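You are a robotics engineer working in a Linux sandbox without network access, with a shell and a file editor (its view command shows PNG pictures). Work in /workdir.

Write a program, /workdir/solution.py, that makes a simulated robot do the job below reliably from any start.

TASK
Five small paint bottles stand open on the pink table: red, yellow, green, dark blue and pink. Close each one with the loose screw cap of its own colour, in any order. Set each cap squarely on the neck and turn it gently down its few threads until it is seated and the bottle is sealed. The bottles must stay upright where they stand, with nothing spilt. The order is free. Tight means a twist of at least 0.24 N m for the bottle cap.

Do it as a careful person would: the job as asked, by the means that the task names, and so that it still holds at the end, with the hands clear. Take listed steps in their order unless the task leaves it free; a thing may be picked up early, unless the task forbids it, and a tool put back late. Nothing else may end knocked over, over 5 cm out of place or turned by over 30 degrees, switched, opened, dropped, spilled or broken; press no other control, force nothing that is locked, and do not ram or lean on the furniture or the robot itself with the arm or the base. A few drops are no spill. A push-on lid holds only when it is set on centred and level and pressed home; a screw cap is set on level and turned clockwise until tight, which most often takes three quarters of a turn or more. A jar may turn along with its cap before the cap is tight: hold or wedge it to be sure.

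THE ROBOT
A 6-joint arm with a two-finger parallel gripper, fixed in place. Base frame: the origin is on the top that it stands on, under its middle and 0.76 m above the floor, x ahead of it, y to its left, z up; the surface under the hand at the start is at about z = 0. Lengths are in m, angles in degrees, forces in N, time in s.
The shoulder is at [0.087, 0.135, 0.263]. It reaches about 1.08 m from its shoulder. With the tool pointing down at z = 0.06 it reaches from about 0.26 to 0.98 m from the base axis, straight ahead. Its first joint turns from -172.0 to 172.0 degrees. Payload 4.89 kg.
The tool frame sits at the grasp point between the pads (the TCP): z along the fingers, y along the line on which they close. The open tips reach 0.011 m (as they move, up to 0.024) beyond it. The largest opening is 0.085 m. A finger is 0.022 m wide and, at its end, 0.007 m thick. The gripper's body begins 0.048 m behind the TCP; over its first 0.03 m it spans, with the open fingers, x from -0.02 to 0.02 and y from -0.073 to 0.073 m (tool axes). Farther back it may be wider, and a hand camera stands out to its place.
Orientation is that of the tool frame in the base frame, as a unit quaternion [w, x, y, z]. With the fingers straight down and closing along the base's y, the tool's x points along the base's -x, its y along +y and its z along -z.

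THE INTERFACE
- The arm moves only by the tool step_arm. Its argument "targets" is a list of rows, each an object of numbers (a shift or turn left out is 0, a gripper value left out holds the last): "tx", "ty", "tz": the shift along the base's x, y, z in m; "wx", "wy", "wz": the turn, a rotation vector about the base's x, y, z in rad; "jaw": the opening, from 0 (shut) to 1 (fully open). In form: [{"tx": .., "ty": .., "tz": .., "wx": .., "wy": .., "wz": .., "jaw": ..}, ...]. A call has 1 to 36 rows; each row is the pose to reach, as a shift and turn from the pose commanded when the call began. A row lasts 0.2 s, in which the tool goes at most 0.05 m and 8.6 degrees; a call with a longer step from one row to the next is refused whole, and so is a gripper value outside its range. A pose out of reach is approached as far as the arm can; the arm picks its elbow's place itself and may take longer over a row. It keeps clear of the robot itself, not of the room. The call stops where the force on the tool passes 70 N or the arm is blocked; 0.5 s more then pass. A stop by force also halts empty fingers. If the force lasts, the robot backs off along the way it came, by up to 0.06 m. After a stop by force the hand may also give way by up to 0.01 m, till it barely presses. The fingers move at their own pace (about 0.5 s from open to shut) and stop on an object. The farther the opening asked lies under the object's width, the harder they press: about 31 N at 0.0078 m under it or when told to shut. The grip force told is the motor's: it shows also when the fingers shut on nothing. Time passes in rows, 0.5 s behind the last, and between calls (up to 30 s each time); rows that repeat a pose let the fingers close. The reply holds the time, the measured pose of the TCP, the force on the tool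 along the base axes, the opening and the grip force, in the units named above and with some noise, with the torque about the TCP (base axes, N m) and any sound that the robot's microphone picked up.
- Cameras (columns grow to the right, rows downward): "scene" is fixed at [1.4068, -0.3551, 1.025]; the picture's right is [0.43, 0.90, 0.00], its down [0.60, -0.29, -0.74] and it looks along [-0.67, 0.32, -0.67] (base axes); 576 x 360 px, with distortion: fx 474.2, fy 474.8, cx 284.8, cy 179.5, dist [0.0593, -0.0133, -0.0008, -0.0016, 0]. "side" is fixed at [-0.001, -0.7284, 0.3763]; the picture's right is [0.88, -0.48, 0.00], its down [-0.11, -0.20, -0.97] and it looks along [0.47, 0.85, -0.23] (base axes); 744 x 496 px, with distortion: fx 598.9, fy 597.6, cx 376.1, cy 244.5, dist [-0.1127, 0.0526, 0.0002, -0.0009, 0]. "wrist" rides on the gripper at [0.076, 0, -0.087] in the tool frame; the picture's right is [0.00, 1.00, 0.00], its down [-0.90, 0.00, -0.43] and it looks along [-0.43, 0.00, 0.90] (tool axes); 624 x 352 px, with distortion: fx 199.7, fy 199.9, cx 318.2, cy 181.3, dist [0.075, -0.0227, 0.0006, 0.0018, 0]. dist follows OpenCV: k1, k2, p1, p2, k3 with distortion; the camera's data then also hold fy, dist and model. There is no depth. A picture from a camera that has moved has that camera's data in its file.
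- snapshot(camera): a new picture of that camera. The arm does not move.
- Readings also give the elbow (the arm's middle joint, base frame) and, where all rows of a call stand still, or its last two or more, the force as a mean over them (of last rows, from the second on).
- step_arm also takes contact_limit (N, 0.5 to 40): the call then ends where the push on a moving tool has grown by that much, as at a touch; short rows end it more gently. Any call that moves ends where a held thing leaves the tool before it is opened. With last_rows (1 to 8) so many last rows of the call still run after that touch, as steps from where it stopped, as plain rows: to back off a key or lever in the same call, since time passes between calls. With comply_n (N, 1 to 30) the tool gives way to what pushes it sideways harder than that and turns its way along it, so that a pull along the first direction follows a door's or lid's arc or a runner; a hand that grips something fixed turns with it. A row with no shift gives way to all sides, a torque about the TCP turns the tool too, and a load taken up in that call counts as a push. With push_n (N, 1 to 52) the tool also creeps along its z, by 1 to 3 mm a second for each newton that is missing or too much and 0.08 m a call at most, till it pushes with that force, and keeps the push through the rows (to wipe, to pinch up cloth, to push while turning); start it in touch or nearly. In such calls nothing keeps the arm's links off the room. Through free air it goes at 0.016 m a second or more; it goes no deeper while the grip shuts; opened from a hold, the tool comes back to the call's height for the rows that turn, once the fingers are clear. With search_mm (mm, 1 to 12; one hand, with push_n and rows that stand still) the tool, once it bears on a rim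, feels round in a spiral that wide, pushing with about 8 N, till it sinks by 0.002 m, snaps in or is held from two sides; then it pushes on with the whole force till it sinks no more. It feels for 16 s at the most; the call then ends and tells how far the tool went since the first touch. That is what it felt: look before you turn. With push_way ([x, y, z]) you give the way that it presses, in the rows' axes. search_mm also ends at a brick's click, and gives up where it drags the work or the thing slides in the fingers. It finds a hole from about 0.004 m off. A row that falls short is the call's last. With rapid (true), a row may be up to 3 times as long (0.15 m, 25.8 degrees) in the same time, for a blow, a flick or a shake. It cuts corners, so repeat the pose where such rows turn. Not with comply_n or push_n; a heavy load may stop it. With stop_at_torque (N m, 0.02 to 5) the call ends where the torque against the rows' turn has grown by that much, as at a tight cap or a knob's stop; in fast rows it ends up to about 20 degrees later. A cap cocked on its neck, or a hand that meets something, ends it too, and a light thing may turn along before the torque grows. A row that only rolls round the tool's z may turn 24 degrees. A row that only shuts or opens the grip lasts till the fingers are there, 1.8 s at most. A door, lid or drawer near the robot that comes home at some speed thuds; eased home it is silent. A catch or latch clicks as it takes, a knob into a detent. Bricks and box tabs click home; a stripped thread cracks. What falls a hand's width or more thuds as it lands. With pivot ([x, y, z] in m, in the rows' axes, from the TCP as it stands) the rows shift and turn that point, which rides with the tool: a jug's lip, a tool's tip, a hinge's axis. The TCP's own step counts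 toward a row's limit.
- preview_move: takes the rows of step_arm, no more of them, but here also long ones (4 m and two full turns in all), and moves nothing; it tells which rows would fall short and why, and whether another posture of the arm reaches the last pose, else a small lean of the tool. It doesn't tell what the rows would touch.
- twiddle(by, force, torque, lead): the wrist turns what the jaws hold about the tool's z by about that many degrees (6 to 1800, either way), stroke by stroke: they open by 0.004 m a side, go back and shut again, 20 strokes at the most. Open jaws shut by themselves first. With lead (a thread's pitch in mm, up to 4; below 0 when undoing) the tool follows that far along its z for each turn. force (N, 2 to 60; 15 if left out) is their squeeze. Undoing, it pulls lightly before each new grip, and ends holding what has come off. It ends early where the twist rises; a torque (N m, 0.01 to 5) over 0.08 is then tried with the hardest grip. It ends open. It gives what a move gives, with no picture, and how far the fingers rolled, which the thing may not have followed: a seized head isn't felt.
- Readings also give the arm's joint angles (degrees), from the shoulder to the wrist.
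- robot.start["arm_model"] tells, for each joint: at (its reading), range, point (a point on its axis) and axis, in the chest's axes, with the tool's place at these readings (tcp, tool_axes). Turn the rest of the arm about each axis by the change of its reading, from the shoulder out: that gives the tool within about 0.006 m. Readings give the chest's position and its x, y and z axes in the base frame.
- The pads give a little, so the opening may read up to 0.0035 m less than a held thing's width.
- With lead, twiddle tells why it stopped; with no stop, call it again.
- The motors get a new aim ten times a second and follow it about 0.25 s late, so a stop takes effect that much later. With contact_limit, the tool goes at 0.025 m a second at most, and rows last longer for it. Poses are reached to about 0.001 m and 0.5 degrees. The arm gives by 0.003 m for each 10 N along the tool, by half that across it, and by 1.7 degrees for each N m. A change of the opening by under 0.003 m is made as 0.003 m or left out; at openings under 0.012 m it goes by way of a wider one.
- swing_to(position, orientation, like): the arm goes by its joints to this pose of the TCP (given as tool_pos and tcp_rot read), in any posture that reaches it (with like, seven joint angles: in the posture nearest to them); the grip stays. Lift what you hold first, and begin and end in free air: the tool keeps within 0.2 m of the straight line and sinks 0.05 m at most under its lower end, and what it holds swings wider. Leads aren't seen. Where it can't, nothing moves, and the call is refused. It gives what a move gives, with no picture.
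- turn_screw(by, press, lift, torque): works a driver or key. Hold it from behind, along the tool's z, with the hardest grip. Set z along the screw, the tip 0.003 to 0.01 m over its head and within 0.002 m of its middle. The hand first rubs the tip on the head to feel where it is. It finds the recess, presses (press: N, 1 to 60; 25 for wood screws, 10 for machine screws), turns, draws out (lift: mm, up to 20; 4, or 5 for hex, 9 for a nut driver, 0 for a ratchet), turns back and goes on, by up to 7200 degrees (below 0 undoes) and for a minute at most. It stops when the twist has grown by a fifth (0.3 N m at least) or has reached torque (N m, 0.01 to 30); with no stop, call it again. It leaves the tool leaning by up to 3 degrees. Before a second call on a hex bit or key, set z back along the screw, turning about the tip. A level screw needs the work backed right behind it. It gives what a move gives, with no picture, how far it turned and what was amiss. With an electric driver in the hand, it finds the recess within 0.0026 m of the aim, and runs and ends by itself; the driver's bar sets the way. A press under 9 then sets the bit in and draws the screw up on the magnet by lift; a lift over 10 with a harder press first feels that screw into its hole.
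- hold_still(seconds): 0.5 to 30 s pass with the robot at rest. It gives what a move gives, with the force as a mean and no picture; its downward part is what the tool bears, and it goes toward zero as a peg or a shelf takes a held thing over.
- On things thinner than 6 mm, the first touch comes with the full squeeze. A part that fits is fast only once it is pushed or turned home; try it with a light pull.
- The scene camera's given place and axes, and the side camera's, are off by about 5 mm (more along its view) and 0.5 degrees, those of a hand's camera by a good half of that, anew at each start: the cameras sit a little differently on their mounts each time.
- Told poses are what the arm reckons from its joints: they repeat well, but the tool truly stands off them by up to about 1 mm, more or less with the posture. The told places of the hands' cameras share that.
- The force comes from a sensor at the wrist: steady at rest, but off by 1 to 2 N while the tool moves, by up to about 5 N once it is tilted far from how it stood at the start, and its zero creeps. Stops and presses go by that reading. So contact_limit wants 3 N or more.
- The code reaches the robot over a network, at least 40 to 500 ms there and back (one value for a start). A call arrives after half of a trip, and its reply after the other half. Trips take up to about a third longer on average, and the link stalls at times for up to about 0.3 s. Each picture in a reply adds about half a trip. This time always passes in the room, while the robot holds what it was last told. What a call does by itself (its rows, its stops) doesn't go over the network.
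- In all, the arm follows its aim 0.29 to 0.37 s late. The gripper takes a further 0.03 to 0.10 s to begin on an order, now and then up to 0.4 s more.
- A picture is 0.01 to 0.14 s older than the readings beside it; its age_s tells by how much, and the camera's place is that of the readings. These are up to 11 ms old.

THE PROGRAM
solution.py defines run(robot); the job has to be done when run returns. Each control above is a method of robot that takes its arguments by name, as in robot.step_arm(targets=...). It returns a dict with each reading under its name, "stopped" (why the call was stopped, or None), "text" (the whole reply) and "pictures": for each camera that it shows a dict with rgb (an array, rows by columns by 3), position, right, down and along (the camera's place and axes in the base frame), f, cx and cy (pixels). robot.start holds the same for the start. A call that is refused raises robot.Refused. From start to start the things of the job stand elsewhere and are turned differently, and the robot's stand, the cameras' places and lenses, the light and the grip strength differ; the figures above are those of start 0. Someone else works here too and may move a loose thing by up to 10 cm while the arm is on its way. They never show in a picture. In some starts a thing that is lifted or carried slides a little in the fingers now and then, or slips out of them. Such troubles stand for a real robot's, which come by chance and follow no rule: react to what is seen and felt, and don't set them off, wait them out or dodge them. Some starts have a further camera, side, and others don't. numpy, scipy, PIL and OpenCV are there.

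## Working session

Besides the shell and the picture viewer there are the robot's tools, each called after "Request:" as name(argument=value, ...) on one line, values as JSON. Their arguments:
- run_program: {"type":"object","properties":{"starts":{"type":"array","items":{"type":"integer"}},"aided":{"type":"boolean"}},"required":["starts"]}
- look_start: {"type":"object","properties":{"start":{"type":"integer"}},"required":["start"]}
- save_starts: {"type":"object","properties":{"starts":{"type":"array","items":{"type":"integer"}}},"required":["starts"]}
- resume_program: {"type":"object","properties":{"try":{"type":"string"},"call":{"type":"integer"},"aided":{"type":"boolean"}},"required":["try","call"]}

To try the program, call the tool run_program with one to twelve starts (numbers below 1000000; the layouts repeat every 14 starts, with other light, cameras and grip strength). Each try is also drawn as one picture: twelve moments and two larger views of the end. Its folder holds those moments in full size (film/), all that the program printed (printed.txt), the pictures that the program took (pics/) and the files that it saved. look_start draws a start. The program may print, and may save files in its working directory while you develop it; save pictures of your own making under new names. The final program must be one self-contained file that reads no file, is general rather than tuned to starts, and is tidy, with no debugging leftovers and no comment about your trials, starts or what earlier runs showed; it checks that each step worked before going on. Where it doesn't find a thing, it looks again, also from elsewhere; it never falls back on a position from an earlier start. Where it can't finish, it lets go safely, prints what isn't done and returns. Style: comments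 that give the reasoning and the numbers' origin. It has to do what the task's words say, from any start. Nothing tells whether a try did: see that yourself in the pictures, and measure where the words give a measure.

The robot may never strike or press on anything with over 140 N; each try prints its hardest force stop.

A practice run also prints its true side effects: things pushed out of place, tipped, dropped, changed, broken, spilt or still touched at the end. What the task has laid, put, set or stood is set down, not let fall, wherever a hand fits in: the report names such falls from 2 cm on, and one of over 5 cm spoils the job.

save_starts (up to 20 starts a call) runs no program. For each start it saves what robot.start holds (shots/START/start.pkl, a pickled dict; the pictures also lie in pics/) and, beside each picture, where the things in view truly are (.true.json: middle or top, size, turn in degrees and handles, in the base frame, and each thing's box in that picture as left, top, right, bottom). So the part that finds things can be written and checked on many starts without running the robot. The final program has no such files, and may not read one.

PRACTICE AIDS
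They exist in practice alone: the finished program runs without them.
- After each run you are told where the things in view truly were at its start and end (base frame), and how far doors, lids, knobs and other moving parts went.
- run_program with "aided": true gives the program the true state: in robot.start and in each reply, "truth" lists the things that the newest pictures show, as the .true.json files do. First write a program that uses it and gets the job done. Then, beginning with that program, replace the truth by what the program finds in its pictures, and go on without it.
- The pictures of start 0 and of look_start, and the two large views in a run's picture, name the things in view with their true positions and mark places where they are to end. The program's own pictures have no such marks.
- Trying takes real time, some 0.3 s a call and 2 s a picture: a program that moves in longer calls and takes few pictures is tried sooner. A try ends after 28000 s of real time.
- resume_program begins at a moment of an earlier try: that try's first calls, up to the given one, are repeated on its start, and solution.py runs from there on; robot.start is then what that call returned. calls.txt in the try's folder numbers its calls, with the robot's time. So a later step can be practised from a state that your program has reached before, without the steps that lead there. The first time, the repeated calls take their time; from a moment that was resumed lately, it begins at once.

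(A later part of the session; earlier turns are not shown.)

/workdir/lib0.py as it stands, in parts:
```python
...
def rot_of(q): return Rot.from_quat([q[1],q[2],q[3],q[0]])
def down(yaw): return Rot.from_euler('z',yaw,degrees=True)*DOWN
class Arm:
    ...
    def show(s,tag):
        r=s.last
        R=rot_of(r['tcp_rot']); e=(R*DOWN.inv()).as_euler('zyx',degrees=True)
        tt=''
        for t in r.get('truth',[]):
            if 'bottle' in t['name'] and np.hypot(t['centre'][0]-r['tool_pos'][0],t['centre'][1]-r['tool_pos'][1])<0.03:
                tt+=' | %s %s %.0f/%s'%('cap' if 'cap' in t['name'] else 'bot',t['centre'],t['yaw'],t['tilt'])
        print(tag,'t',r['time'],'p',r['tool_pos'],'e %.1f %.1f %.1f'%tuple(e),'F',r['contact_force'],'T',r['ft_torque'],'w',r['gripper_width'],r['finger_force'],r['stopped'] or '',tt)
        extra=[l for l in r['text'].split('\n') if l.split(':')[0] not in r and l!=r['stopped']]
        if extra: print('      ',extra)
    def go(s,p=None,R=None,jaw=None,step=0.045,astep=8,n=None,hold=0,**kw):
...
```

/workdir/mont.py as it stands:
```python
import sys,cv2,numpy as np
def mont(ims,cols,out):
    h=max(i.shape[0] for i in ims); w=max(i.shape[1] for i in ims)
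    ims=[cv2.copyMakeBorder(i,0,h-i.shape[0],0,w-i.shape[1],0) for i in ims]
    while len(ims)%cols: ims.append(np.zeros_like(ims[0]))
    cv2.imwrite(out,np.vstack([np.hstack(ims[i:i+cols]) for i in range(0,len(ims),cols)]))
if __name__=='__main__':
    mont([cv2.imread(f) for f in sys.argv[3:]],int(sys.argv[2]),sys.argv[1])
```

View /tmp/a.png

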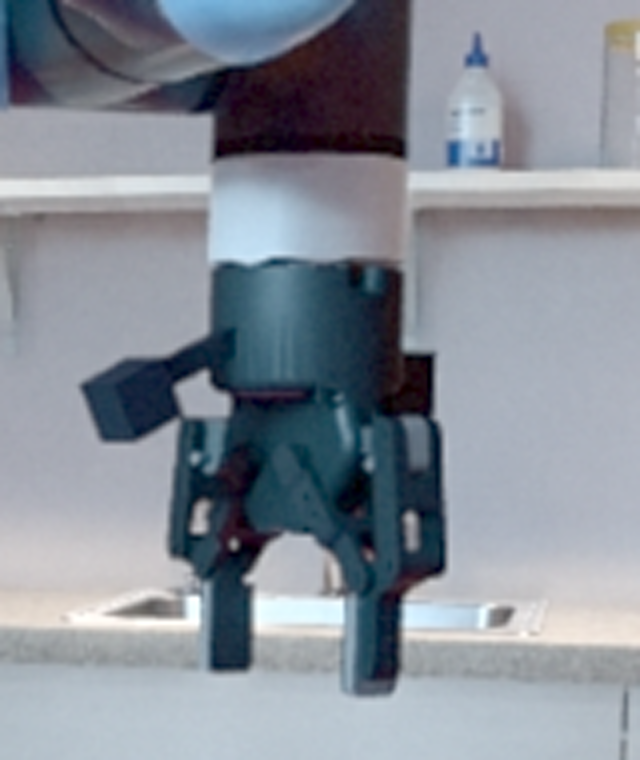

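```bash
cd /workdir; cat > solution.py <<'E'
import sys; sys.path.insert(0,'/workdir')
from lib0 import *
def run(robot):
    a=Arm(robot); b=a.p[:2].copy()
    a.go(push_n=1,hold=6)
    a.go(jaw=0.45,hold=1)
    a.go([*b,0.15]); a.go(None,down(0),jaw=0.014/0.085); a.go(None,down(120),hold=3); a.show('back')
    f0=np.array(a.last['mean force'])
    a.go([*b,0.13],step=0.002,contact_limit=4); a.show('touch')
    p0=a.p.copy()
    for dz in (0.004,0.004,0.004,0.004,0.003,0.002):
        F=np.array(a.last.get('mean force',a.last['contact_force']))-f0
        if F[2]>58: break
        a.go(a.p+[0,0,-dz],n=2,hold=3); F=np.array(a.last['mean force'])-f0; a.show(f'down cmd {np.round((a.p-p0)*1e3,1)} F {np.round(F,1)}')
        a.go(a.p+[F[0]*0.0004,F[1]*0.0004,0],n=1,hold=3); F=np.array(a.last['mean force'])-f0; a.show(f' lat cmd {np.round((a.p-p0)*1e3,1)} F {np.round(F,1)}')
    for k in range(1,16):
        a.go(None,Rot.from_euler('z',-4,degrees=True)*a.R,astep=2); a.show(f'turn')
    a.go(hold=3); a.show('rest')
    for th in (0.2,0.25,0.3,0.35):
        a.go(None,Rot.from_euler('z',-6,degrees=True)*a.R,astep=2,stop_at_torque=th); a.show(f'turn {th}')
        a.go(hold=6); a.show('rest')
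    a.go(p0+[0,0,0.002],n=8); a.show('up')
    a.go(a.p+[0,0,0.05]); a.show('up')
E
sed -i "s/        if extra: print/        if 0: print/" lib0.py
```

```text
(no output)
```

Request:
resume_program(try="002_start0", call=29, aided=true)

```text
start 0: the program ran to its end; ended at 112 s after 44 calls; force stops 0; side effects: none; picture: runs/006_start0/film.png
truly, at the start (base frame, m): bottle of green watercolour middle [0.665, -0.165, 0.055], turned -72.0 degrees; bottle of red watercolour middle [0.516, -0.028, 0.055], turned -11.0 degrees; bottle of yellow watercolour middle [0.619, -0.016, 0.055], turned 68.0 degrees; bottle of dark blue watercolour middle [0.317, -0.125, 0.055], turned -22.0 degrees; bottle of pink watercolour middle [0.868, 0.156, 0.055], turned -159.0 degrees; bottle cap middle [0.728, -0.021, 0.008], turned 45.0 degrees; bottle cap middle [0.622, -0.127, 0.008], turned 45.0 degrees; scalloped card middle [0.405, 0.111, 0.001], turned 20.0 degrees; bottle cap middle [0.834, 0.085, 0.008], turned 45.0 degrees; bottle cap middle [0.516, -0.233, 0.008], turned 45.0 degrees; green-hub syringe middle [0.725, 0.257, 0.005], turned -49.0 degrees; green-hub syringe plunger middle [0.749, 0.277, 0.006], slid to -0.0 (shut 0.0, open 0.053); yellow-hub syringe middle [0.703, 0.286, 0.005], turned -42.0 degrees; stacked paper cup middle [0.266, 0.03, 0.025], turned 169.0 degrees; stacked paper cup middle [0.265, 0.025, 0.026], turned -159.0 degrees; stacked paper cup middle [0.264, 0.02, 0.027], turned -5.0 degrees
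truly, at the end (base frame, m): bottle of green watercolour middle [0.665, -0.165, 0.055], turned -72.0 degrees; bottle of red watercolour middle [0.519, -0.032, 0.055], turned -64.0 degrees; bottle of yellow watercolour middle [0.619, -0.016, 0.055], turned 68.0 degrees; bottle of dark blue watercolour middle [0.317, -0.125, 0.055], turned -22.0 degrees; bottle of pink watercolour middle [0.868, 0.156, 0.055], turned -159.0 degrees; bottle cap middle [0.519, -0.032, 0.106], turned 172.0 degrees; bottle cap middle [0.622, -0.127, 0.008], turned 45.0 degrees; scalloped card middle [0.405, 0.111, 0.001], turned 20.0 degrees; bottle cap middle [0.728, -0.021, 0.008], turned 45.0 degrees; innermost cup of the lying stack middle [0.26, -0.002, 0.03], turned -13.0 degrees; stacked paper cup middle [0.261, 0.003, 0.029], turned 175.0 degrees; stacked paper cup middle [0.262, 0.009, 0.028], turned 154.0 degrees; stacked paper cup middle [0.263, 0.014, 0.027], turned -20.0 degrees; stacked paper cup middle [0.264, 0.02, 0.027], turned -5.0 degrees; stacked paper cup middle [0.265, 0.025, 0.026], turned -159.0 degrees; stacked paper cup middle [0.266, 0.03, 0.025], turned 169.0 degrees
truly, parts that move: green-hub syringe plunger slides from 0 (shut) to 53 (open) mm: -0 at the start, -0 to -0 on the way, -0 at the end
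05] -155/0
turn t 88.6 p [0.5161, -0.0289, 0.1364] e 64.7 -1.5 -0.5 F [1.3, 1.2, 49.5] T [-0.03, 0.0, 0.28] w 0.012 5.0   | bot [0.52, -0.03, 0.055] -36/0 | cap [0.52, -0.03, 0.105] -159/0
turn t 89.9 p [0.5164, -0.0293, 0.1365] e 60.2 -1.7 -0.6 F [2.3, 0.1, 48.3] T [-0.05, -0.15, 0.28] w 0.0123 5.7   | bot [0.52, -0.03, 0.055] -40/0 | cap [0.52, -0.03, 0.105] -164/0
rest t 91.4 p [0.5164, -0.0293, 0.1365] e 60.0 -1.7 -0.6 F [2.4, 0.5, 48.3] T [-0.11, -0.13, 0.13] w 0.0123 5.3   | bot [0.52, -0.03, 0.055] -41/0 | cap [0.52, -0.03, 0.105] -164/0
turn 0.2 t 93.3 p [0.5164, -0.0297, 0.1365] e 54.4 -1.4 -0.8 F [1.3, -1.7, 49.6] T [-0.18, -0.19, 0.25] w 0.0123 5.5   | bot [0.52, -0.031, 0.055] -46/0 | cap [0.52, -0.031, 0.105] -169/0
rest t 95.4 p [0.5164, -0.0297, 0.1365] e 54.1 -1.4 -0.8 F [1.1, -1.8, 49.6] T [-0.14, -0.22, 0.1] w 0.012 5.5   | bot [0.52, -0.031, 0.055] -46/0 | cap [0.52, -0.031, 0.105] -170/0
turn 0.25 t 97.7 p [0.5163, -0.0298, 0.1365] e 48.5 -1.1 -0.8 F [0.1, -1.0, 50.0] T [-0.09, -0.1, 0.31] w 0.0116 4.5   | bot [0.519, -0.031, 0.055] -52/0 | cap [0.519, -0.031, 0.105] -175/0
rest t 99.8 p [0.5163, -0.0298, 0.1365] e 48.2 -1.1 -0.8 F [0.1, -0.5, 50.5] T [-0.15, -0.09, 0.15] w 0.0116 4.0   | bot [0.519, -0.031, 0.055] -52/0 | cap [0.519, -0.031, 0.105] -176/0
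turn 0.3 t 102.3 p [0.5163, -0.0296, 0.1365] e 42.6 -1.2 -0.9 F [0.5, -0.5, 50.1] T [-0.13, 0.02, 0.26] w 0.012 4.8   | bot [0.519, -0.031, 0.055] -58/0 | cap [0.519, -0.031, 0.105] 179/0
rest t 104.5 p [0.5163, -0.0296, 0.1365] e 42.3 -1.2 -0.9 F [0.6, -1.0, 50.3] T [-0.06, -0.01, 0.13] w 0.0116 4.1   | bot [0.519, -0.031, 0.055] -58/0 | cap [0.519, -0.031, 0.105] 179/0
turn 0.35 t 106.8 p [0.5163, -0.0297, 0.1365] e 36.5 -1.2 -0.8 F [0.3, -0.2, 50.0] T [-0.26, 0.06, 0.29] w 0.0116 4.7   | bot [0.519, -0.032, 0.055] -64/0 | cap [0.519, -0.032, 0.105] 173/0
rest t 108.8 p [0.5163, -0.0296, 0.1365] e 36.2 -1.2 -0.8 F [-0.1, -0.2, 50.1] T [-0.23, 0.01, 0.14] w 0.0116 4.3   | bot [0.519, -0.032, 0.055] -64/0 | cap [0.519, -0.032, 0.105] 173/0
up t 111.0 p [0.5164, -0.0286, 0.1398] e 36.1 -0.2 -0.3 F [-0.2, -0.1, -0.3] T [0.0, -0.03, 0.0] w 0.014 0.0 stopped in row 8: the held thing left the tool; the commanded pose is now the measured one  | bot [0.519, -0.031, 0.055] -64/0 | cap [0.519, -0.031, 0.106] 172/0
up t 112.1 p [0.5161, -0.0283, 0.1893] e 36.1 -0.2 -0.3 F [-0.6, -0.3, -1.0] T [0.04, -0.08, 0.0] w 0.014 0.1   | bot [0.519, -0.032, 0.055] -64/0 | cap [0.519, -0.032, 0.106] 172/0
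```

```bash
cd /workdir; cat runs/006_start0/printed.txt | cut -c1-290 | head -26
```

```text
back t 49.0 p [0.5167, -0.0282, 0.1492] e 120.0 -0.1 0.1 F [-0.3, 0.1, -0.6] T [-0.02, -0.04, 0.0] w 0.0144 0.1   | bot [0.517, -0.027, 0.055] -14/0 | cap [0.517, -0.027, 0.106] -104/0
touch t 51.2 p [0.5167, -0.0284, 0.138] e 119.9 -0.1 0.1 F [0.0, 0.4, 0.9] T [-0.05, 0.04, 0.01] w 0.0144 0.1 stopped in row 8: the force on the tool changed by as much as was asked; the commanded pose now lies on the row's line, as far along as the tool got  | bot [0.517, -0.027, 0.055] -
down cmd [ 0.  0. -4.] F [-1.4  0.5 10.8] t 52.9 p [0.5172, -0.0286, 0.1377] e 119.9 -0.1 0.1 F [-1.4, 0.6, 10.7] T [0.02, 0.09, 0.02] w 0.0144 0.4   | bot [0.518, -0.027, 0.055] -14/0 | cap [0.518, -0.028, 0.106] -104/0
 lat cmd [-0.5  0.2 -4. ] F [-1.2  0.2 11. ] t 54.4 p [0.5168, -0.0284, 0.1377] e 119.9 -0.1 0.1 F [-1.2, 0.4, 10.8] T [0.01, 0.07, 0.02] w 0.0144 0.1   | bot [0.517, -0.027, 0.055] -14/0 | cap [0.517, -0.027, 0.106] -104/0
down cmd [-0.5  0.2 -8. ] F [-1.8  0.6 21.2] t 56.1 p [0.5168, -0.0283, 0.1375] e 119.9 -0.4 -0.1 F [-1.6, 0.7, 21.0] T [0.03, 0.15, 0.01] w 0.0148 0.6   | bot [0.517, -0.027, 0.055] -14/0 | cap [0.517, -0.027, 0.106] -104/0
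 lat cmd [-1.3  0.4 -8. ] F [-1.7  0.5 21.3] t 57.6 p [0.5168, -0.0283, 0.1375] e 119.9 -0.4 -0.1 F [-1.8, 0.7, 21.2] T [0.02, 0.11, 0.02] w 0.0148 1.0   | bot [0.517, -0.027, 0.055] -14/0 | cap [0.517, -0.027, 0.106] -104/0
down cmd [ -1.3   0.4 -12. ] F [-1.1 -0.1 28.7] t 59.3 p [0.5165, -0.0282, 0.1373] e 119.9 -0.5 -0.1 F [-1.2, -0.3, 28.5] T [0.07, 0.13, 0.02] w 0.0148 1.5   | bot [0.517, -0.027, 0.055] -14/0 | cap [0.517, -0.027, 0.106] -104/0
 lat cmd [ -1.7   0.4 -12. ] F [-1.1 -0.1 28.8] t 60.8 p [0.5165, -0.0282, 0.1373] e 119.9 -0.5 -0.1 F [-1.2, 0.2, 28.1] T [0.0, 0.12, 0.02] w 0.0148 1.2   | bot [0.517, -0.027, 0.055] -14/0 | cap [0.517, -0.027, 0.106] -104/0
down cmd [ -1.7   0.4 -16. ] F [-3.8  0.9 39.2] t 63.3 p [0.5169, -0.0281, 0.1371] e 119.9 -0.5 -0.1 F [-3.8, 1.2, 39.3] T [0.07, 0.31, 0.01] w 0.014 2.1   | bot [0.517, -0.027, 0.055] -14/0 | cap [0.517, -0.027, 0.106] -104/0
 lat cmd [ -3.2   0.8 -16. ] F [ 0.2 -0.1 38.4] t 64.8 p [0.516, -0.0285, 0.1371] e 120.0 -1.0 -0.1 F [0.3, 0.0, 38.1] T [0.09, 0.15, 0.01] w 0.0144 2.7   | bot [0.518, -0.027, 0.055] -14/0 | cap [0.517, -0.027, 0.106] -104/0
down cmd [ -3.2   0.8 -19. ] F [-2.7  0.3 46.5] t 66.5 p [0.5163, -0.0284, 0.1371] e 120.0 -0.7 -0.1 F [-2.7, 0.3, 45.8] T [0.14, 0.26, 0.02] w 0.0144 3.5   | bot [0.518, -0.027, 0.055] -14/0 | cap [0.518, -0.027, 0.106] -104/0
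 lat cmd [ -4.3   0.9 -19. ] F [ 0.5 -0.5 45. ] t 68.8 p [0.5156, -0.0288, 0.1379] e 120.0 -0.8 -0.2 F [-0.4, -2.7, 43.6] T [0.05, 0.29, -0.04] w 0.0092 14.1   | bot [0.518, -0.027, 0.055] -14/0 | cap [0.518, -0.027, 0.106] -104/0
down cmd [ -4.3   0.9 -21. ] F [-2.3 -1.1 51.8] t 70.5 p [0.5158, -0.0291, 0.1372] e 119.9 -0.8 -0.0 F [-2.2, -0.8, 51.3] T [0.09, 0.18, 0.01] w 0.0112 3.1   | bot [0.518, -0.027, 0.055] -14/0 | cap [0.518, -0.027, 0.106] -104/0
 lat cmd [ -5.2   0.4 -21. ] F [-0.6 -0.6 50.8] t 72.0 p [0.5149, -0.0296, 0.1371] e 120.0 -1.0 0.2 F [-0.9, -0.5, 50.4] T [0.18, 0.02, 0.01] w 0.0112 3.1   | bot [0.518, -0.027, 0.055] -14/0 | cap [0.518, -0.027, 0.106] -104/0
turn t 73.4 p [0.5151, -0.0293, 0.1371] e 116.0 -1.0 -0.1 F [-1.8, -0.3, 50.9] T [0.15, 0.16, 0.06] w 0.0112 4.1   | bot [0.518, -0.027, 0.055] -14/0 | cap [0.518, -0.027, 0.106] -108/0
turn t 74.5 p [0.5153, -0.0288, 0.137] e 112.2 -0.9 -0.2 F [-2.0, -0.2, 50.9] T [0.15, 0.15, 0.07] w 0.0112 3.2   | bot [0.518, -0.027, 0.055] -14/0 | cap [0.518, -0.027, 0.106] -112/0
turn t 75.8 p [0.5151, -0.0288, 0.1369] e 108.2 -0.9 -0.3 F [-2.3, -0.1, 50.8] T [0.17, 0.05, 0.11] w 0.0112 2.9   | bot [0.518, -0.027, 0.055] -14/0 | cap [0.518, -0.027, 0.106] -116/0
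turn t 76.9 p [0.5149, -0.0287, 0.1369] e 104.4 -1.0 -0.2 F [-2.1, -0.2, 51.1] T [0.14, 0.1, 0.15] w 0.0112 2.8   | bot [0.518, -0.027, 0.055] -14/0 | cap [0.518, -0.027, 0.106] -120/0
turn t 78.2 p [0.5145, -0.0286, 0.1368] e 100.4 -1.2 -0.2 F [-1.5, 1.8, 51.5] T [0.23, 0.03, 0.19] w 0.0112 2.5   | bot [0.518, -0.027, 0.055] -14/0 | cap [0.518, -0.027, 0.106] -124/0
turn t 79.4 p [0.5145, -0.0285, 0.1368] e 96.3 -1.1 -0.0 F [-2.0, 2.7, 51.1] T [0.11, -0.03, 0.24] w 0.0112 2.9   | bot [0.518, -0.027, 0.055] -15/0 | cap [0.518, -0.027, 0.106] -128/0
turn t 80.7 p [0.5149, -0.0283, 0.1368] e 92.6 -1.0 -0.3 F [-2.6, 3.8, 51.5] T [0.16, 0.09, 0.22] w 0.0112 3.4   | bot [0.518, -0.027, 0.055] -15/0 | cap [0.518, -0.027, 0.105] -131/0
turn t 81.8 p [0.5149, -0.0282, 0.1367] e 88.4 -1.1 -0.1 F [-2.8, 3.5, 52.2] T [0.17, 0.12, 0.27] w 0.0112 2.7   | bot [0.518, -0.027, 0.055] -16/0 | cap [0.518, -0.028, 0.105] -136/0
turn t 82.9 p [0.5147, -0.0282, 0.1365] e 84.7 -1.2 -0.1 F [-2.2, 2.4, 50.5] T [0.09, 0.01, 0.25] w 0.0112 2.8   | bot [0.518, -0.028, 0.055] -16/0 | cap [0.518, -0.028, 0.105] -139/0
turn t 84.0 p [0.5153, -0.0279, 0.1367] e 80.7 -1.0 -0.2 F [-0.9, 4.0, 50.5] T [0.17, -0.13, 0.3] w 0.0112 3.0   | bot [0.519, -0.028, 0.055] -20/0 | cap [0.519, -0.028, 0.105] -143/0
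turn t 85.1 p [0.5158, -0.0279, 0.1366] e 76.3 -1.3 -0.3 F [0.8, 4.8, 50.6] T [0.17, -0.03, 0.27] w 0.0116 3.7   | bot [0.519, -0.028, 0.055] -24/0 | cap [0.519, -0.028, 0.105] -148/0
turn t 86.4 p [0.5159, -0.0284, 0.1364] e 72.7 -1.5 -0.5 F [2.3, 3.2, 49.6] T [0.17, -0.16, 0.22] w 0.012 5.0   | bot [0.52, -0.029, 0.055] -28/0 | cap [0.52, -0.029, 0.105] -151/0
```

```bash
cd /workdir; cat > solution.py <<'E'
import sys; sys.path.insert(0,'/workdir')
from lib0 import *
def run(robot):
    a=Arm(robot); b=a.p[:2].copy()
    a.go(push_n=1,hold=6)
    a.go(jaw=0.45,hold=1)
    a.go([*b,0.15]); a.go(None,down(0),jaw=0); a.go(None,down(120),hold=3); a.show('back')
    f0=np.array(a.last['mean force'])
    a.go([*b,0.13],step=0.002,contact_limit=4); a.show('touch')
    p0=a.p.copy(); F=np.zeros(3)
    for Ft in (20,40,55,62,62):
        dz=(Ft-F[2])*0.00038
        tilt=(down(120)*rot_of(a.last['tcp_rot']).inv()).as_rotvec(); tilt[2]=0
        lat=np.array([-0.22,0.05])*dz+F[:2]*0.0004
        a.go(a.p+[*lat,-dz],Rot.from_rotvec(tilt)*a.R,n=3,hold=3); F=np.array(a.last['mean force'])-f0; a.show(f'cmd {np.round((a.p-p0)*1e3,1)} F {np.round(F,1)}')
    for k in range(1,16):
        a.go(None,a.R*Rot.from_euler('z',4,degrees=True),astep=2); a.show(f'turn')
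    a.go(hold=3); a.show('rest')
    a.go(hold=20); a.show('rest')
    for th in (0.24,0.28,0.32,0.36):
        a.go(None,a.R*Rot.from_euler('z',12,degrees=True),astep=2,stop_at_torque=th); a.show(f'turn {th}')
        a.go(hold=25); a.show('rest')
    a.go(p0+[0,0,0.002],n=8); a.show('up')
    a.go(a.p+[0,0,0.05]); a.show('up')
E
```

```text
(no output)
```

Request:
resume_program(try="002_start0", call=29, aided=true)

```text
start 0: the program ran to its end; ended at 119 s after 38 calls; force stops 0; side effects: none; picture: runs/007_start0/film.png
truly, at the start (base frame, m): bottle of green watercolour middle [0.665, -0.165, 0.055], turned -72.0 degrees; bottle of red watercolour middle [0.516, -0.028, 0.055], turned -11.0 degrees; bottle of yellow watercolour middle [0.619, -0.016, 0.055], turned 68.0 degrees; bottle of dark blue watercolour middle [0.317, -0.125, 0.055], turned -22.0 degrees; bottle of pink watercolour middle [0.868, 0.156, 0.055], turned -159.0 degrees; bottle cap middle [0.728, -0.021, 0.008], turned 45.0 degrees; bottle cap middle [0.622, -0.127, 0.008], turned 45.0 degrees; scalloped card middle [0.405, 0.111, 0.001], turned 20.0 degrees; bottle cap middle [0.834, 0.085, 0.008], turned 45.0 degrees; bottle cap middle [0.516, -0.233, 0.008], turned 45.0 degrees; green-hub syringe middle [0.725, 0.257, 0.005], turned -49.0 degrees; green-hub syringe plunger middle [0.749, 0.277, 0.006], slid to -0.0 (shut 0.0, open 0.053); yellow-hub syringe middle [0.703, 0.286, 0.005], turned -42.0 degrees; stacked paper cup middle [0.266, 0.03, 0.025], turned 169.0 degrees; stacked paper cup middle [0.265, 0.025, 0.026], turned -159.0 degrees; stacked paper cup middle [0.264, 0.02, 0.027], turned -5.0 degrees
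truly, at the end (base frame, m): bottle of green watercolour middle [0.665, -0.165, 0.055], turned -72.0 degrees; bottle of red watercolour middle [0.518, -0.028, 0.055], turned -70.0 degrees; bottle of yellow watercolour middle [0.619, -0.016, 0.055], turned 68.0 degrees; bottle of dark blue watercolour middle [0.317, -0.125, 0.055], turned -22.0 degrees; bottle of pink watercolour middle [0.868, 0.156, 0.055], turned -159.0 degrees; bottle cap middle [0.518, -0.028, 0.106], turned 167.0 degrees; bottle cap middle [0.622, -0.127, 0.008], turned 45.0 degrees; scalloped card middle [0.405, 0.111, 0.001], turned 20.0 degrees; bottle cap middle [0.728, -0.021, 0.008], turned 45.0 degrees; innermost cup of the lying stack middle [0.26, -0.002, 0.03], turned -13.0 degrees; stacked paper cup middle [0.261, 0.003, 0.029], turned 175.0 degrees; stacked paper cup middle [0.262, 0.009, 0.028], turned 154.0 degrees; stacked paper cup middle [0.263, 0.014, 0.027], turned -20.0 degrees; stacked paper cup middle [0.264, 0.02, 0.027], turned -5.0 degrees; stacked paper cup middle [0.265, 0.025, 0.026], turned -159.0 degrees; stacked paper cup middle [0.266, 0.03, 0.025], turned 169.0 degrees
truly, parts that move: green-hub syringe plunger slides from 0 (shut) to 53 (open) mm: -0 at the start, -0 to -0 on the way, -0 at the end
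5/0 | cap [0.518, -0.028, 0.105] -158/0
turn t 78.8 p [0.5166, -0.0277, 0.1366] e 60.8 0.3 0.2 F [-3.4, 0.2, 60.6] T [0.01, 0.12, 0.34] w 0.0 21.0   | bot [0.518, -0.027, 0.055] -39/0 | cap [0.518, -0.027, 0.105] -162/0
rest t 80.5 p [0.5166, -0.0276, 0.1366] e 60.4 0.1 -0.1 F [0.1, 1.6, 60.3] T [0.06, 0.0, 0.23] w 0.0 20.8   | bot [0.518, -0.027, 0.055] -39/0 | cap [0.518, -0.027, 0.105] -162/0
rest t 85.4 p [0.5165, -0.0276, 0.1366] e 60.0 0.1 -0.1 F [0.9, 0.9, 59.9] T [0.18, 0.02, 0.04] w 0.0 20.6   | bot [0.518, -0.027, 0.055] -40/0 | cap [0.518, -0.027, 0.105] -163/0
turn 0.24 t 86.4 p [0.5165, -0.0277, 0.1369] e 59.1 -0.1 0.1 F [-0.6, 0.4, 5.3] T [-0.01, 0.03, -0.01] w 0.0 20.8 stopped in row 3: the torque grew by the amount asked; the commanded pose is now the measured one  | bot [0.518, -0.027, 0.055] -41/0 | cap [0.518, -0.028, 0.106] -164/0
rest t 92.3 p [0.5164, -0.0277, 0.1369] e 59.2 -0.1 0.1 F [0.0, 0.4, 4.9] T [-0.01, 0.06, 0.01] w 0.0 21.3   | bot [0.518, -0.027, 0.055] -40/0 | cap [0.518, -0.027, 0.106] -164/0
turn 0.28 t 94.4 p [0.5166, -0.0281, 0.137] e 47.5 -0.2 -0.2 F [0.2, -0.3, 3.3] T [0.01, 0.02, 0.03] w 0.0 21.4   | bot [0.518, -0.028, 0.055] -50/0 | cap [0.518, -0.028, 0.106] -173/0
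rest t 100.3 p [0.5166, -0.0281, 0.1369] e 47.5 -0.2 -0.2 F [0.2, -0.6, 3.1] T [0.06, 0.02, 0.02] w 0.0 20.9   | bot [0.518, -0.028, 0.055] -50/0 | cap [0.518, -0.028, 0.106] -173/0
turn 0.32 t 102.2 p [0.5165, -0.0277, 0.137] e 35.5 -0.1 -0.2 F [-0.5, 0.1, 3.4] T [-0.07, 0.03, 0.02] w 0.0 20.6   | bot [0.518, -0.028, 0.055] -62/0 | cap [0.518, -0.028, 0.106] 175/0
rest t 108.1 p [0.5164, -0.0278, 0.1369] e 35.5 -0.1 -0.2 F [-0.5, -0.1, 3.4] T [-0.02, 0.03, 0.0] w 0.0 20.9   | bot [0.518, -0.028, 0.055] -62/0 | cap [0.518, -0.028, 0.106] 175/0
turn 0.36 t 110.0 p [0.5164, -0.028, 0.137] e 23.7 -0.0 -0.1 F [-0.2, 0.1, 3.4] T [-0.02, 0.01, 0.03] w 0.0 21.0   | bot [0.518, -0.028, 0.055] -70/0 | cap [0.518, -0.028, 0.106] 167/0
rest t 115.9 p [0.5164, -0.028, 0.1369] e 23.7 -0.1 -0.1 F [0.0, 0.3, 3.5] T [-0.05, 0.03, 0.01] w 0.0 21.3   | bot [0.518, -0.028, 0.055] -70/0 | cap [0.518, -0.028, 0.106] 167/0
up t 118.2 p [0.5165, -0.028, 0.1383] e 23.7 -0.1 -0.1 F [0.4, 0.1, -0.2] T [-0.02, 0.06, 0.0] w 0.0 25.4   | bot [0.518, -0.028, 0.055] -70/0 | cap [0.518, -0.028, 0.106] 167/0
up t 119.3 p [0.5167, -0.0282, 0.1885] e 23.7 -0.1 -0.1 F [0.5, -0.3, -0.1] T [0.03, 0.07, 0.0] w 0.0 25.3   | bot [0.518, -0.028, 0.055] -70/0 | cap [0.518, -0.028, 0.106] 167/0
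```

```bash
cd /workdir; cat runs/007_start0/printed.txt | cut -c1-290 | head -22
```

```text
back t 49.0 p [0.5167, -0.0283, 0.1491] e 119.9 -0.1 0.1 F [0.0, 0.3, -0.3] T [-0.03, 0.0, 0.0] w 0.0 24.6   | bot [0.517, -0.027, 0.055] -14/0 | cap [0.517, -0.027, 0.106] -104/0
touch t 51.3 p [0.5168, -0.0284, 0.1376] e 119.9 -0.1 0.1 F [-0.3, 0.6, 0.8] T [-0.07, -0.02, 0.01] w 0.0 20.7 stopped in row 8: the force on the tool changed by as much as was asked; the commanded pose now lies on the row's line, as far along as the tool got  | bot [0.517, -0.027, 0.055] 
cmd [-1.7  0.4 -7.6] F [ 1.2 -0.5 17.9] t 53.2 p [0.5166, -0.0283, 0.1372] e 119.9 -0.4 -0.1 F [1.4, -0.5, 17.8] T [-0.06, 0.03, 0.02] w 0.0 20.4   | bot [0.517, -0.027, 0.055] -14/0 | cap [0.517, -0.027, 0.106] -104/0
cmd [ -3.    0.6 -16. ] F [-0.4  2.4 38.7] t 55.1 p [0.5164, -0.0285, 0.1368] e 119.9 -0.7 0.0 F [-0.6, 2.1, 38.3] T [0.11, 0.04, 0.01] w 0.0 21.2   | bot [0.517, -0.027, 0.055] -14/0 | cap [0.517, -0.027, 0.106] -104/0
cmd [ -4.5   1.9 -22.2] F [-0.2 -0.7 53.1] t 57.0 p [0.5166, -0.0282, 0.1367] e 119.9 -0.1 -0.5 F [-0.7, -0.7, 52.6] T [0.08, 0.03, 0.02] w 0.0 21.3   | bot [0.517, -0.027, 0.055] -14/0 | cap [0.517, -0.027, 0.106] -104/0
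cmd [ -5.3   1.8 -25.6] F [ 0.6  0.9 62.7] t 58.9 p [0.5166, -0.0284, 0.1366] e 119.9 -0.1 -0.1 F [0.7, 1.1, 62.5] T [0.07, 0.01, 0.01] w 0.0 20.9   | bot [0.517, -0.027, 0.055] -14/0 | cap [0.517, -0.027, 0.106] -104/0
cmd [ -5.    2.1 -25.3] F [-0.8 -0.9 63. ] t 60.8 p [0.5166, -0.0284, 0.1366] e 119.7 -0.1 -0.1 F [-1.0, -1.2, 62.9] T [0.07, 0.02, 0.02] w 0.0 21.4   | bot [0.517, -0.027, 0.055] -14/0 | cap [0.517, -0.027, 0.106] -104/0
turn t 62.1 p [0.5166, -0.0284, 0.1366] e 115.9 -0.1 -0.1 F [-0.7, -1.4, 60.6] T [0.0, 0.03, 0.05] w 0.0 21.2   | bot [0.517, -0.027, 0.055] -14/0 | cap [0.517, -0.027, 0.106] -108/0
turn t 63.4 p [0.5164, -0.0284, 0.1366] e 112.0 -0.2 0.1 F [-0.2, -1.8, 60.0] T [0.04, 0.06, 0.09] w 0.0 21.5   | bot [0.517, -0.027, 0.055] -14/0 | cap [0.517, -0.027, 0.106] -112/0
turn t 64.7 p [0.5163, -0.0284, 0.1365] e 108.2 -0.4 0.1 F [-0.2, -2.0, 60.3] T [0.02, 0.04, 0.13] w 0.0 21.3   | bot [0.517, -0.027, 0.055] -14/0 | cap [0.517, -0.027, 0.106] -116/0
turn t 65.8 p [0.5163, -0.0282, 0.1365] e 104.2 -0.3 -0.1 F [-0.4, -1.6, 60.4] T [0.0, 0.04, 0.15] w 0.0 21.0   | bot [0.517, -0.027, 0.055] -14/0 | cap [0.517, -0.027, 0.106] -120/0
turn t 66.9 p [0.5162, -0.0282, 0.1364] e 100.4 -0.4 0.1 F [-0.6, -1.8, 60.6] T [0.01, -0.02, 0.19] w 0.0 21.1   | bot [0.517, -0.027, 0.055] -14/0 | cap [0.517, -0.027, 0.106] -124/0
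turn t 68.0 p [0.5162, -0.0281, 0.1364] e 96.3 -0.1 -0.1 F [-0.6, -1.4, 60.1] T [-0.02, -0.03, 0.23] w 0.0 20.5   | bot [0.517, -0.027, 0.055] -15/0 | cap [0.517, -0.027, 0.106] -128/0
turn t 69.3 p [0.5161, -0.0281, 0.1364] e 92.3 -0.3 0.0 F [-0.5, -1.3, 60.4] T [-0.06, 0.0, 0.26] w 0.0 21.0   | bot [0.517, -0.027, 0.055] -15/0 | cap [0.517, -0.027, 0.105] -132/0
turn t 70.4 p [0.5161, -0.028, 0.1363] e 88.4 -0.3 -0.0 F [-0.2, -0.8, 60.4] T [-0.12, 0.05, 0.27] w 0.0 21.3   | bot [0.517, -0.027, 0.055] -15/0 | cap [0.517, -0.027, 0.105] -136/0
turn t 71.5 p [0.5164, -0.0279, 0.1366] e 84.5 0.2 0.0 F [-3.0, 0.7, 61.1] T [-0.07, 0.16, 0.36] w 0.0 21.0   | bot [0.517, -0.027, 0.055] -16/0 | cap [0.517, -0.027, 0.105] -140/0
turn t 72.8 p [0.5166, -0.0277, 0.1366] e 80.8 -0.2 0.1 F [-1.0, 2.1, 61.0] T [0.07, 0.04, 0.34] w 0.0 20.6   | bot [0.518, -0.027, 0.055] -20/0 | cap [0.518, -0.027, 0.105] -143/0
turn t 74.0 p [0.5167, -0.0278, 0.1366] e 76.8 -0.2 -0.0 F [1.1, 1.1, 59.6] T [0.08, -0.01, 0.41] w 0.0 20.6   | bot [0.518, -0.027, 0.055] -24/0 | cap [0.518, -0.027, 0.105] -147/0
turn t 75.1 p [0.5167, -0.0279, 0.1366] e 72.8 0.0 -0.2 F [-0.7, -1.2, 60.1] T [0.0, 0.0, 0.37] w 0.0 21.5   | bot [0.518, -0.028, 0.055] -28/0 | cap [0.518, -0.027, 0.105] -151/0
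turn t 76.4 p [0.5166, -0.0279, 0.1366] e 68.8 0.1 0.1 F [0.5, 1.0, 59.7] T [-0.02, -0.04, 0.35] w 0.0 20.9   | bot [0.518, -0.027, 0.055] -31/0 | cap [0.518, -0.027, 0.105] -155/0
turn t 77.7 p [0.5164, -0.0278, 0.1366] e 64.6 -0.2 -0.0 F [0.0, -1.0, 60.4] T [-0.1, 0.06, 0.41] w 0.0 21.0   | bot [0.518, -0.028, 0.055] -35/0 | cap [0.518, -0.028, 0.105] -158/0
turn t 78.8 p [0.5166, -0.0277, 0.1366] e 60.8 0.3 0.2 F [-3.4, 0.2, 60.6] T [0.01, 0.12, 0.34] w 0.0 21.0   | bot [0.518, -0.027, 0.055] -39/0 | cap [0.518, -0.027, 0.105] -162/0
```

```bash
cd /workdir; cat > lib1.py <<'E'
import numpy as np, math, pickle, time
from scipy.spatial.transform import Rotation as Rot
DOWN=Rot.from_quat([0,1,0,0])
AX=np.array([0.06,0.0]); SIDE=0.134
def rot_of(q): return Rot.from_quat([q[1],q[2],q[3],q[0]])
def heading(xy):
    d=np.asarray(xy)[:2]-AX
    return math.degrees(math.atan2(d[1],d[0])-math.asin(SIDE/np.hypot(*d)))
def down(yaw): return Rot.from_euler('z',yaw,degrees=True)*DOWN
def polar(r,az): return AX+r*np.array([math.cos(math.radians(az)),math.sin(math.radians(az))])
class Arm:
    def __init__(s,robot): s.r=robot; s.last=robot.start
    @property
    def p(s): return np.array(s.last['tool_pos'],float)
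    @property
    def R(s): return rot_of(s.last['tcp_rot'])
    @property
    def roll(s): return s.last['joint angles'][-1]
    def go(s,p,roll,jaw=None):
        p0=s.p; r0=s.roll; p=np.array(p,float)
        d0=p0[:2]-AX; d1=p[:2]-AX
        a=np.array([np.hypot(*d0),math.degrees(math.atan2(d0[1],d0[0])),p0[2],r0]); b=np.array([np.hypot(*d1),math.degrees(math.atan2(d1[1],d1[0])),p[2],roll])
        L=np.sqrt((a[0]-b[0])**2+(math.radians(a[1]-b[1])*max(a[0],b[0]))**2+(a[2]-b[2])**2)
        n=max(1,math.ceil(L/0.04),math.ceil((abs(heading(p)-heading(p0))+abs(roll-r0))/7))
        poses=[]
        for i in range(1,n+1):
            q=a+(b-a)*i/n; xy=polar(q[0],q[1]); poses.append((np.r_[xy,q[2]],down(heading(xy)-q[3])))
        base=(s.p,s.R)
        for k in range(0,n,20):
            rows=[]
            for pp,RR in poses[k:k+20]:
                row=dict(zip(['tx','ty','tz','wx','wy','wz'],map(float,np.r_[pp-base[0],(RR*base[1].inv()).as_rotvec()])))
                if jaw is not None: row['jaw']=float(jaw)
                rows.append(row)
            s.last=s.r.step_arm(targets=rows); base=(pp,RR)
            if s.last['stopped']: print('stopped',s.last['stopped']); break
    def cam_over(s,xy,z,roll):
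        t=np.array(xy,float)
        for i in range(8):
            t=xy-down(heading(t)-roll).apply([0.076,0,0])[:2]
        return np.r_[t,z]
E
cat > solution.py <<'E'
import sys; sys.path.insert(0,'/workdir')
from lib1 import *
def run(robot):
    a=Arm(robot); data=[]; T={}
    rng=np.random.default_rng(0)
    def snap(tag):
        r=robot.snapshot(camera='wrist')
        data.append(dict(tag=tag,pic=r['pictures']['wrist'],p=a.p,q=a.last['tcp_rot'],roll=a.roll,truth=r.get('truth')))
        for t in r.get('truth',[]):
            if 'watercolour' in t['name']: T[t['name']]=t['centre']
            if t['name']=='bottle cap' and t['centre'][2]<0.05: T[('cap',round(t['centre'][0],2),round(t['centre'][1],2))]=t['centre']
    a.go([*a.p[:2],0.28],a.roll)
    views=[(0.36,az) for az in (35,0,-35,-70)]+[(0.56,az) for az in (-75,-50,-25,0,25)]+[(0.78,az) for az in (22,4,-14,-32)]
    for r,az in views:
        xy=polar(r,az); a.go([*xy,0.28],heading(xy)-az); snap(('survey',r,az))
    print(T)
    items=sorted(T.items(),key=lambda kv:-math.atan2(kv[1][1],kv[1][0]))
    for name,c in items:
        if np.hypot(c[0]-0.06,c[1])>0.93 or c[1]>0.33: continue
        c=np.array(c[:2]); r=np.hypot(*(c-AX))
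        rolls=(-100,80) if r<0.85 else (-165,165)
        if abs(a.roll-rolls[1])<abs(a.roll-rolls[0]): rolls=rolls[::-1]
        for roll in rolls:
            a.go(a.cam_over(c+rng.normal(0,0.003,2),0.155,roll),roll); snap(('top',name,roll,c))
    pickle.dump(dict(data=data,T=T),open('data.pkl','wb'))
E
```

```text
(no output)
```

Request:
run_program(starts=[1,13], aided=true)

```text
start 1: the program ran to its end; ended at 142 s after 79 calls; force stops 0; side effects: none; picture: runs/008_start1/film.png
truly, at the start (base frame, m): bottle of green watercolour middle [0.479, 0.008, 0.055], turned 85.0 degrees; bottle of red watercolour middle [0.325, -0.199, 0.055], turned -90.0 degrees; bottle of yellow watercolour middle [0.492, -0.089, 0.055], turned -126.0 degrees; bottle of dark blue watercolour middle [0.246, -0.355, 0.055], turned 153.0 degrees; bottle of pink watercolour middle [0.933, 0.18, 0.055], turned -160.0 degrees; bottle cap middle [0.693, -0.057, 0.008], turned 45.0 degrees; bottle cap middle [0.587, -0.163, 0.008], turned 45.0 degrees; scalloped card middle [0.37, 0.075, 0.001], turned 20.0 degrees; needle guard middle [0.641, 0.221, 0.005], turned -42.0 degrees; bottle cap middle [0.799, 0.049, 0.008], turned 45.0 degrees; green-hub syringe middle [0.69, 0.221, 0.005], turned -49.0 degrees; bottle cap middle [0.481, -0.269, 0.008], turned 45.0 degrees; green-hub syringe plunger middle [0.714, 0.242, 0.006], slid to -0.0 (shut 0.0, open 0.053); yellow-hub syringe middle [0.668, 0.25, 0.005], turned -42.0 degrees
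truly, at the end (base frame, m): bottle of green watercolour middle [0.479, 0.008, 0.055], turned 85.0 degrees; bottle of red watercolour middle [0.325, -0.199, 0.055], turned -90.0 degrees; bottle of yellow watercolour middle [0.492, -0.089, 0.055], turned -126.0 degrees; bottle of dark blue watercolour middle [0.246, -0.355, 0.055], turned 153.0 degrees; bottle of pink watercolour middle [0.933, 0.18, 0.055], turned -160.0 degrees; bottle cap middle [0.375, -0.375, 0.008], turned 45.0 degrees; blue-hub syringe middle [0.191, -0.235, 0.005], turned 149.0 degrees; blue-hub syringe plunger middle [0.159, -0.288, 0.007], slid to 0.0306 (shut 0.0, open 0.053); bottle cap middle [0.481, -0.269, 0.008], turned 45.0 degrees; needle guard middle [0.094, -0.307, 0.003], turned 115.0 degrees; cocktail stick middle [0.121, -0.192, 0.001], turned 145.0 degrees; cocktail stick middle [0.096, -0.177, 0.001], turned 152.0 degrees; innermost cup of the lying stack middle [0.225, -0.037, 0.03], turned -13.0 degrees; stacked paper cup middle [0.226, -0.032, 0.029], turned 175.0 degrees; stacked paper cup middle [0.227, -0.027, 0.028], turned 154.0 degrees; stacked paper cup middle [0.228, -0.021, 0.027], turned -20.0 degrees
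truly, parts that move: green-hub syringe plunger slides from 0 (shut) to 53 (open) mm: -0 at the start, -0 to -0 on the way, -0 at the end; blue-hub syringe plunger slides from 0 (shut) to 53 (open) mm: 30.6 at the start, 30.6 to 30.6 on the way, 30.6 at the end; yellow-hub syringe plunger slides from 0 (shut) to 53 (open) mm: 25.5 at the start, 25.5 to 25.5 on the way, 25.5 at the end
{'bottle of green watercolour': [0.479, 0.008, 0.055], 'bottle of red watercolour': [0.325, -0.199, 0.055], 'bottle of yellow watercolour': [0.492, -0.089, 0.055], 'bottle of dark blue watercolour': [0.246, -0.355, 0.055], 'bottle of pink watercolour': [0.933, 0.18, 0.055], ('cap', 0.59, -0.16): [0.587, -0.163, 0.008], ('cap', 0.48, -0.27): [0.481, -0.269, 0.008], ('cap', 0.69, -0.06): [0.693, -0.057, 0.008], ('cap', 0.38, -0.38): [0.375, -0.375, 0.008], ('cap', 0.8, 0.05): [0.799, 0.049, 0.008]}

start 13: the program ran to its end; ended at 165 s after 78 calls; force stops 0; side effects: none; picture: runs/008_start13/film.png
truly, at the start (base frame, m): bottle of green watercolour middle [0.852, 0.182, 0.055], turned -7.0 degrees; bottle of red watercolour middle [0.353, -0.29, 0.055], turned 22.0 degrees; bottle of yellow watercolour middle [0.537, -0.106, 0.055], turned 21.0 degrees; bottle of dark blue watercolour middle [0.261, -0.47, 0.055], turned 123.0 degrees; bottle of pink watercolour middle [0.975, 0.139, 0.055], turned 29.0 degrees; bottle cap middle [0.551, -0.269, 0.008], turned 45.0 degrees; bottle cap middle [0.658, -0.163, 0.008], turned 45.0 degrees; innermost cup of the lying stack middle [0.296, -0.037, 0.03], turned -13.0 degrees; stacked paper cup middle [0.297, -0.032, 0.029], turned 175.0 degrees; stacked paper cup middle [0.298, -0.027, 0.028], turned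 154.0 degrees; stacked paper cup middle [0.299, -0.021, 0.027], turned -20.0 degrees; stacked paper cup middle [0.3, -0.016, 0.027], turned -5.0 degrees; stacked paper cup middle [0.301, -0.01, 0.026], turned -159.0 degrees; stacked paper cup middle [0.302, -0.005, 0.025], turned 169.0 degrees; bottle cap middle [0.445, -0.375, 0.008], turned 45.0 degrees; scalloped card middle [0.44, 0.075, 0.001], turned 20.0 degrees
truly, at the end (base frame, m): bottle of green watercolour middle [0.852, 0.182, 0.055], turned -7.0 degrees; bottle of red watercolour middle [0.353, -0.29, 0.055], turned 22.0 degrees; bottle of yellow watercolour middle [0.537, -0.106, 0.055], turned 21.0 degrees; bottle of dark blue watercolour middle [0.261, -0.47, 0.055], turned 123.0 degrees; bottle of pink watercolour middle [0.975, 0.139, 0.055], turned 29.0 degrees; needle guard middle [0.164, -0.307, 0.003], turned 115.0 degrees; blue-hub syringe plunger middle [0.23, -0.288, 0.007], slid to 0.0306 (shut 0.0, open 0.053); blue-hub syringe middle [0.262, -0.235, 0.005], turned 149.0 degrees; paper towel middle [0.007, -0.297, 0.0], its own corners [[0.017, -0.438, 0.0], [0.148, -0.287, 0.0], [-0.003, -0.156, 0.0], [-0.134, -0.307, 0.0]], 100% lying open; bottle cap middle [0.445, -0.375, 0.008], turned 45.0 degrees; cocktail stick middle [0.191, -0.192, 0.001], turned 145.0 degrees; cocktail stick middle [0.167, -0.177, 0.001], turned 152.0 degrees; bottle cap middle [0.551, -0.269, 0.008], turned 45.0 degrees
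truly, parts that move: blue-hub syringe plunger slides from 0 (shut) to 53 (open) mm: 30.6 at the start, 30.6 to 30.6 on the way, 30.6 at the end; green-hub syringe plunger slides from 0 (shut) to 53 (open) mm: -0 at the start, -0 to -0 on the way, -0 at the end; yellow-hub syringe plunger slides from 0 (shut) to 53 (open) mm: 25.5 at the start, 25.5 to 25.5 on the way, 25.5 at the end
{'bottle of green watercolour': [0.852, 0.182, 0.055], 'bottle of red watercolour': [0.353, -0.29, 0.055], 'bottle of yellow watercolour': [0.537, -0.106, 0.055], 'bottle of dark blue watercolour': [0.261, -0.47, 0.055], 'bottle of pink watercolour': [0.975, 0.139, 0.055], ('cap', 0.66, -0.16): [0.658, -0.163, 0.008], ('cap', 0.55, -0.27): [0.551, -0.269, 0.008], ('cap', 0.45, -0.38): [0.445, -0.375, 0.008], ('cap', 0.76, -0.06): [0.764, -0.057, 0.008], ('cap', 0.87, 0.05): [0.87, 0.049, 0.008]}
```

```bash
cd /workdir; ls runs; ls runs/008_start1 | head
```

```text
002_start0
003_start0
004_start0
005_start0
006_start0
007_start0
008_start1
008_start13
calls.txt
data.pkl
film
film.png
pics
printed.txt
solution.py
```

```bash
cd /workdir; cat > /tmp/v.py <<'E'
import pickle,sys,cv2,numpy as np
sys.path.insert(0,'/workdir')
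from mont import mont
D=pickle.load(open('runs/008_start13/data.pkl','rb'))['data']
mont([cv2.resize(d['pic']['rgb'][:,:,::-1],None,fx=0.7,fy=0.7,interpolation=cv2.INTER_AREA) for d in D if d['tag'][0]=='survey'],3,'/tmp/a.png')
ims=[]
for run in ('008_start1','008_start13'):
  D=pickle.load(open(f'runs/{run}/data.pkl','rb'))['data']
  for d in D:
    if d['tag'][0]=='top':
        ims.append(cv2.resize(d['pic']['rgb'][45:125,278:358,::-1],None,fx=2,fy=2,interpolation=cv2.INTER_CUBIC))
mont(ims,10,'/tmp/b.png')
E
python3 /tmp/v.py
```

```text
(no output)
```

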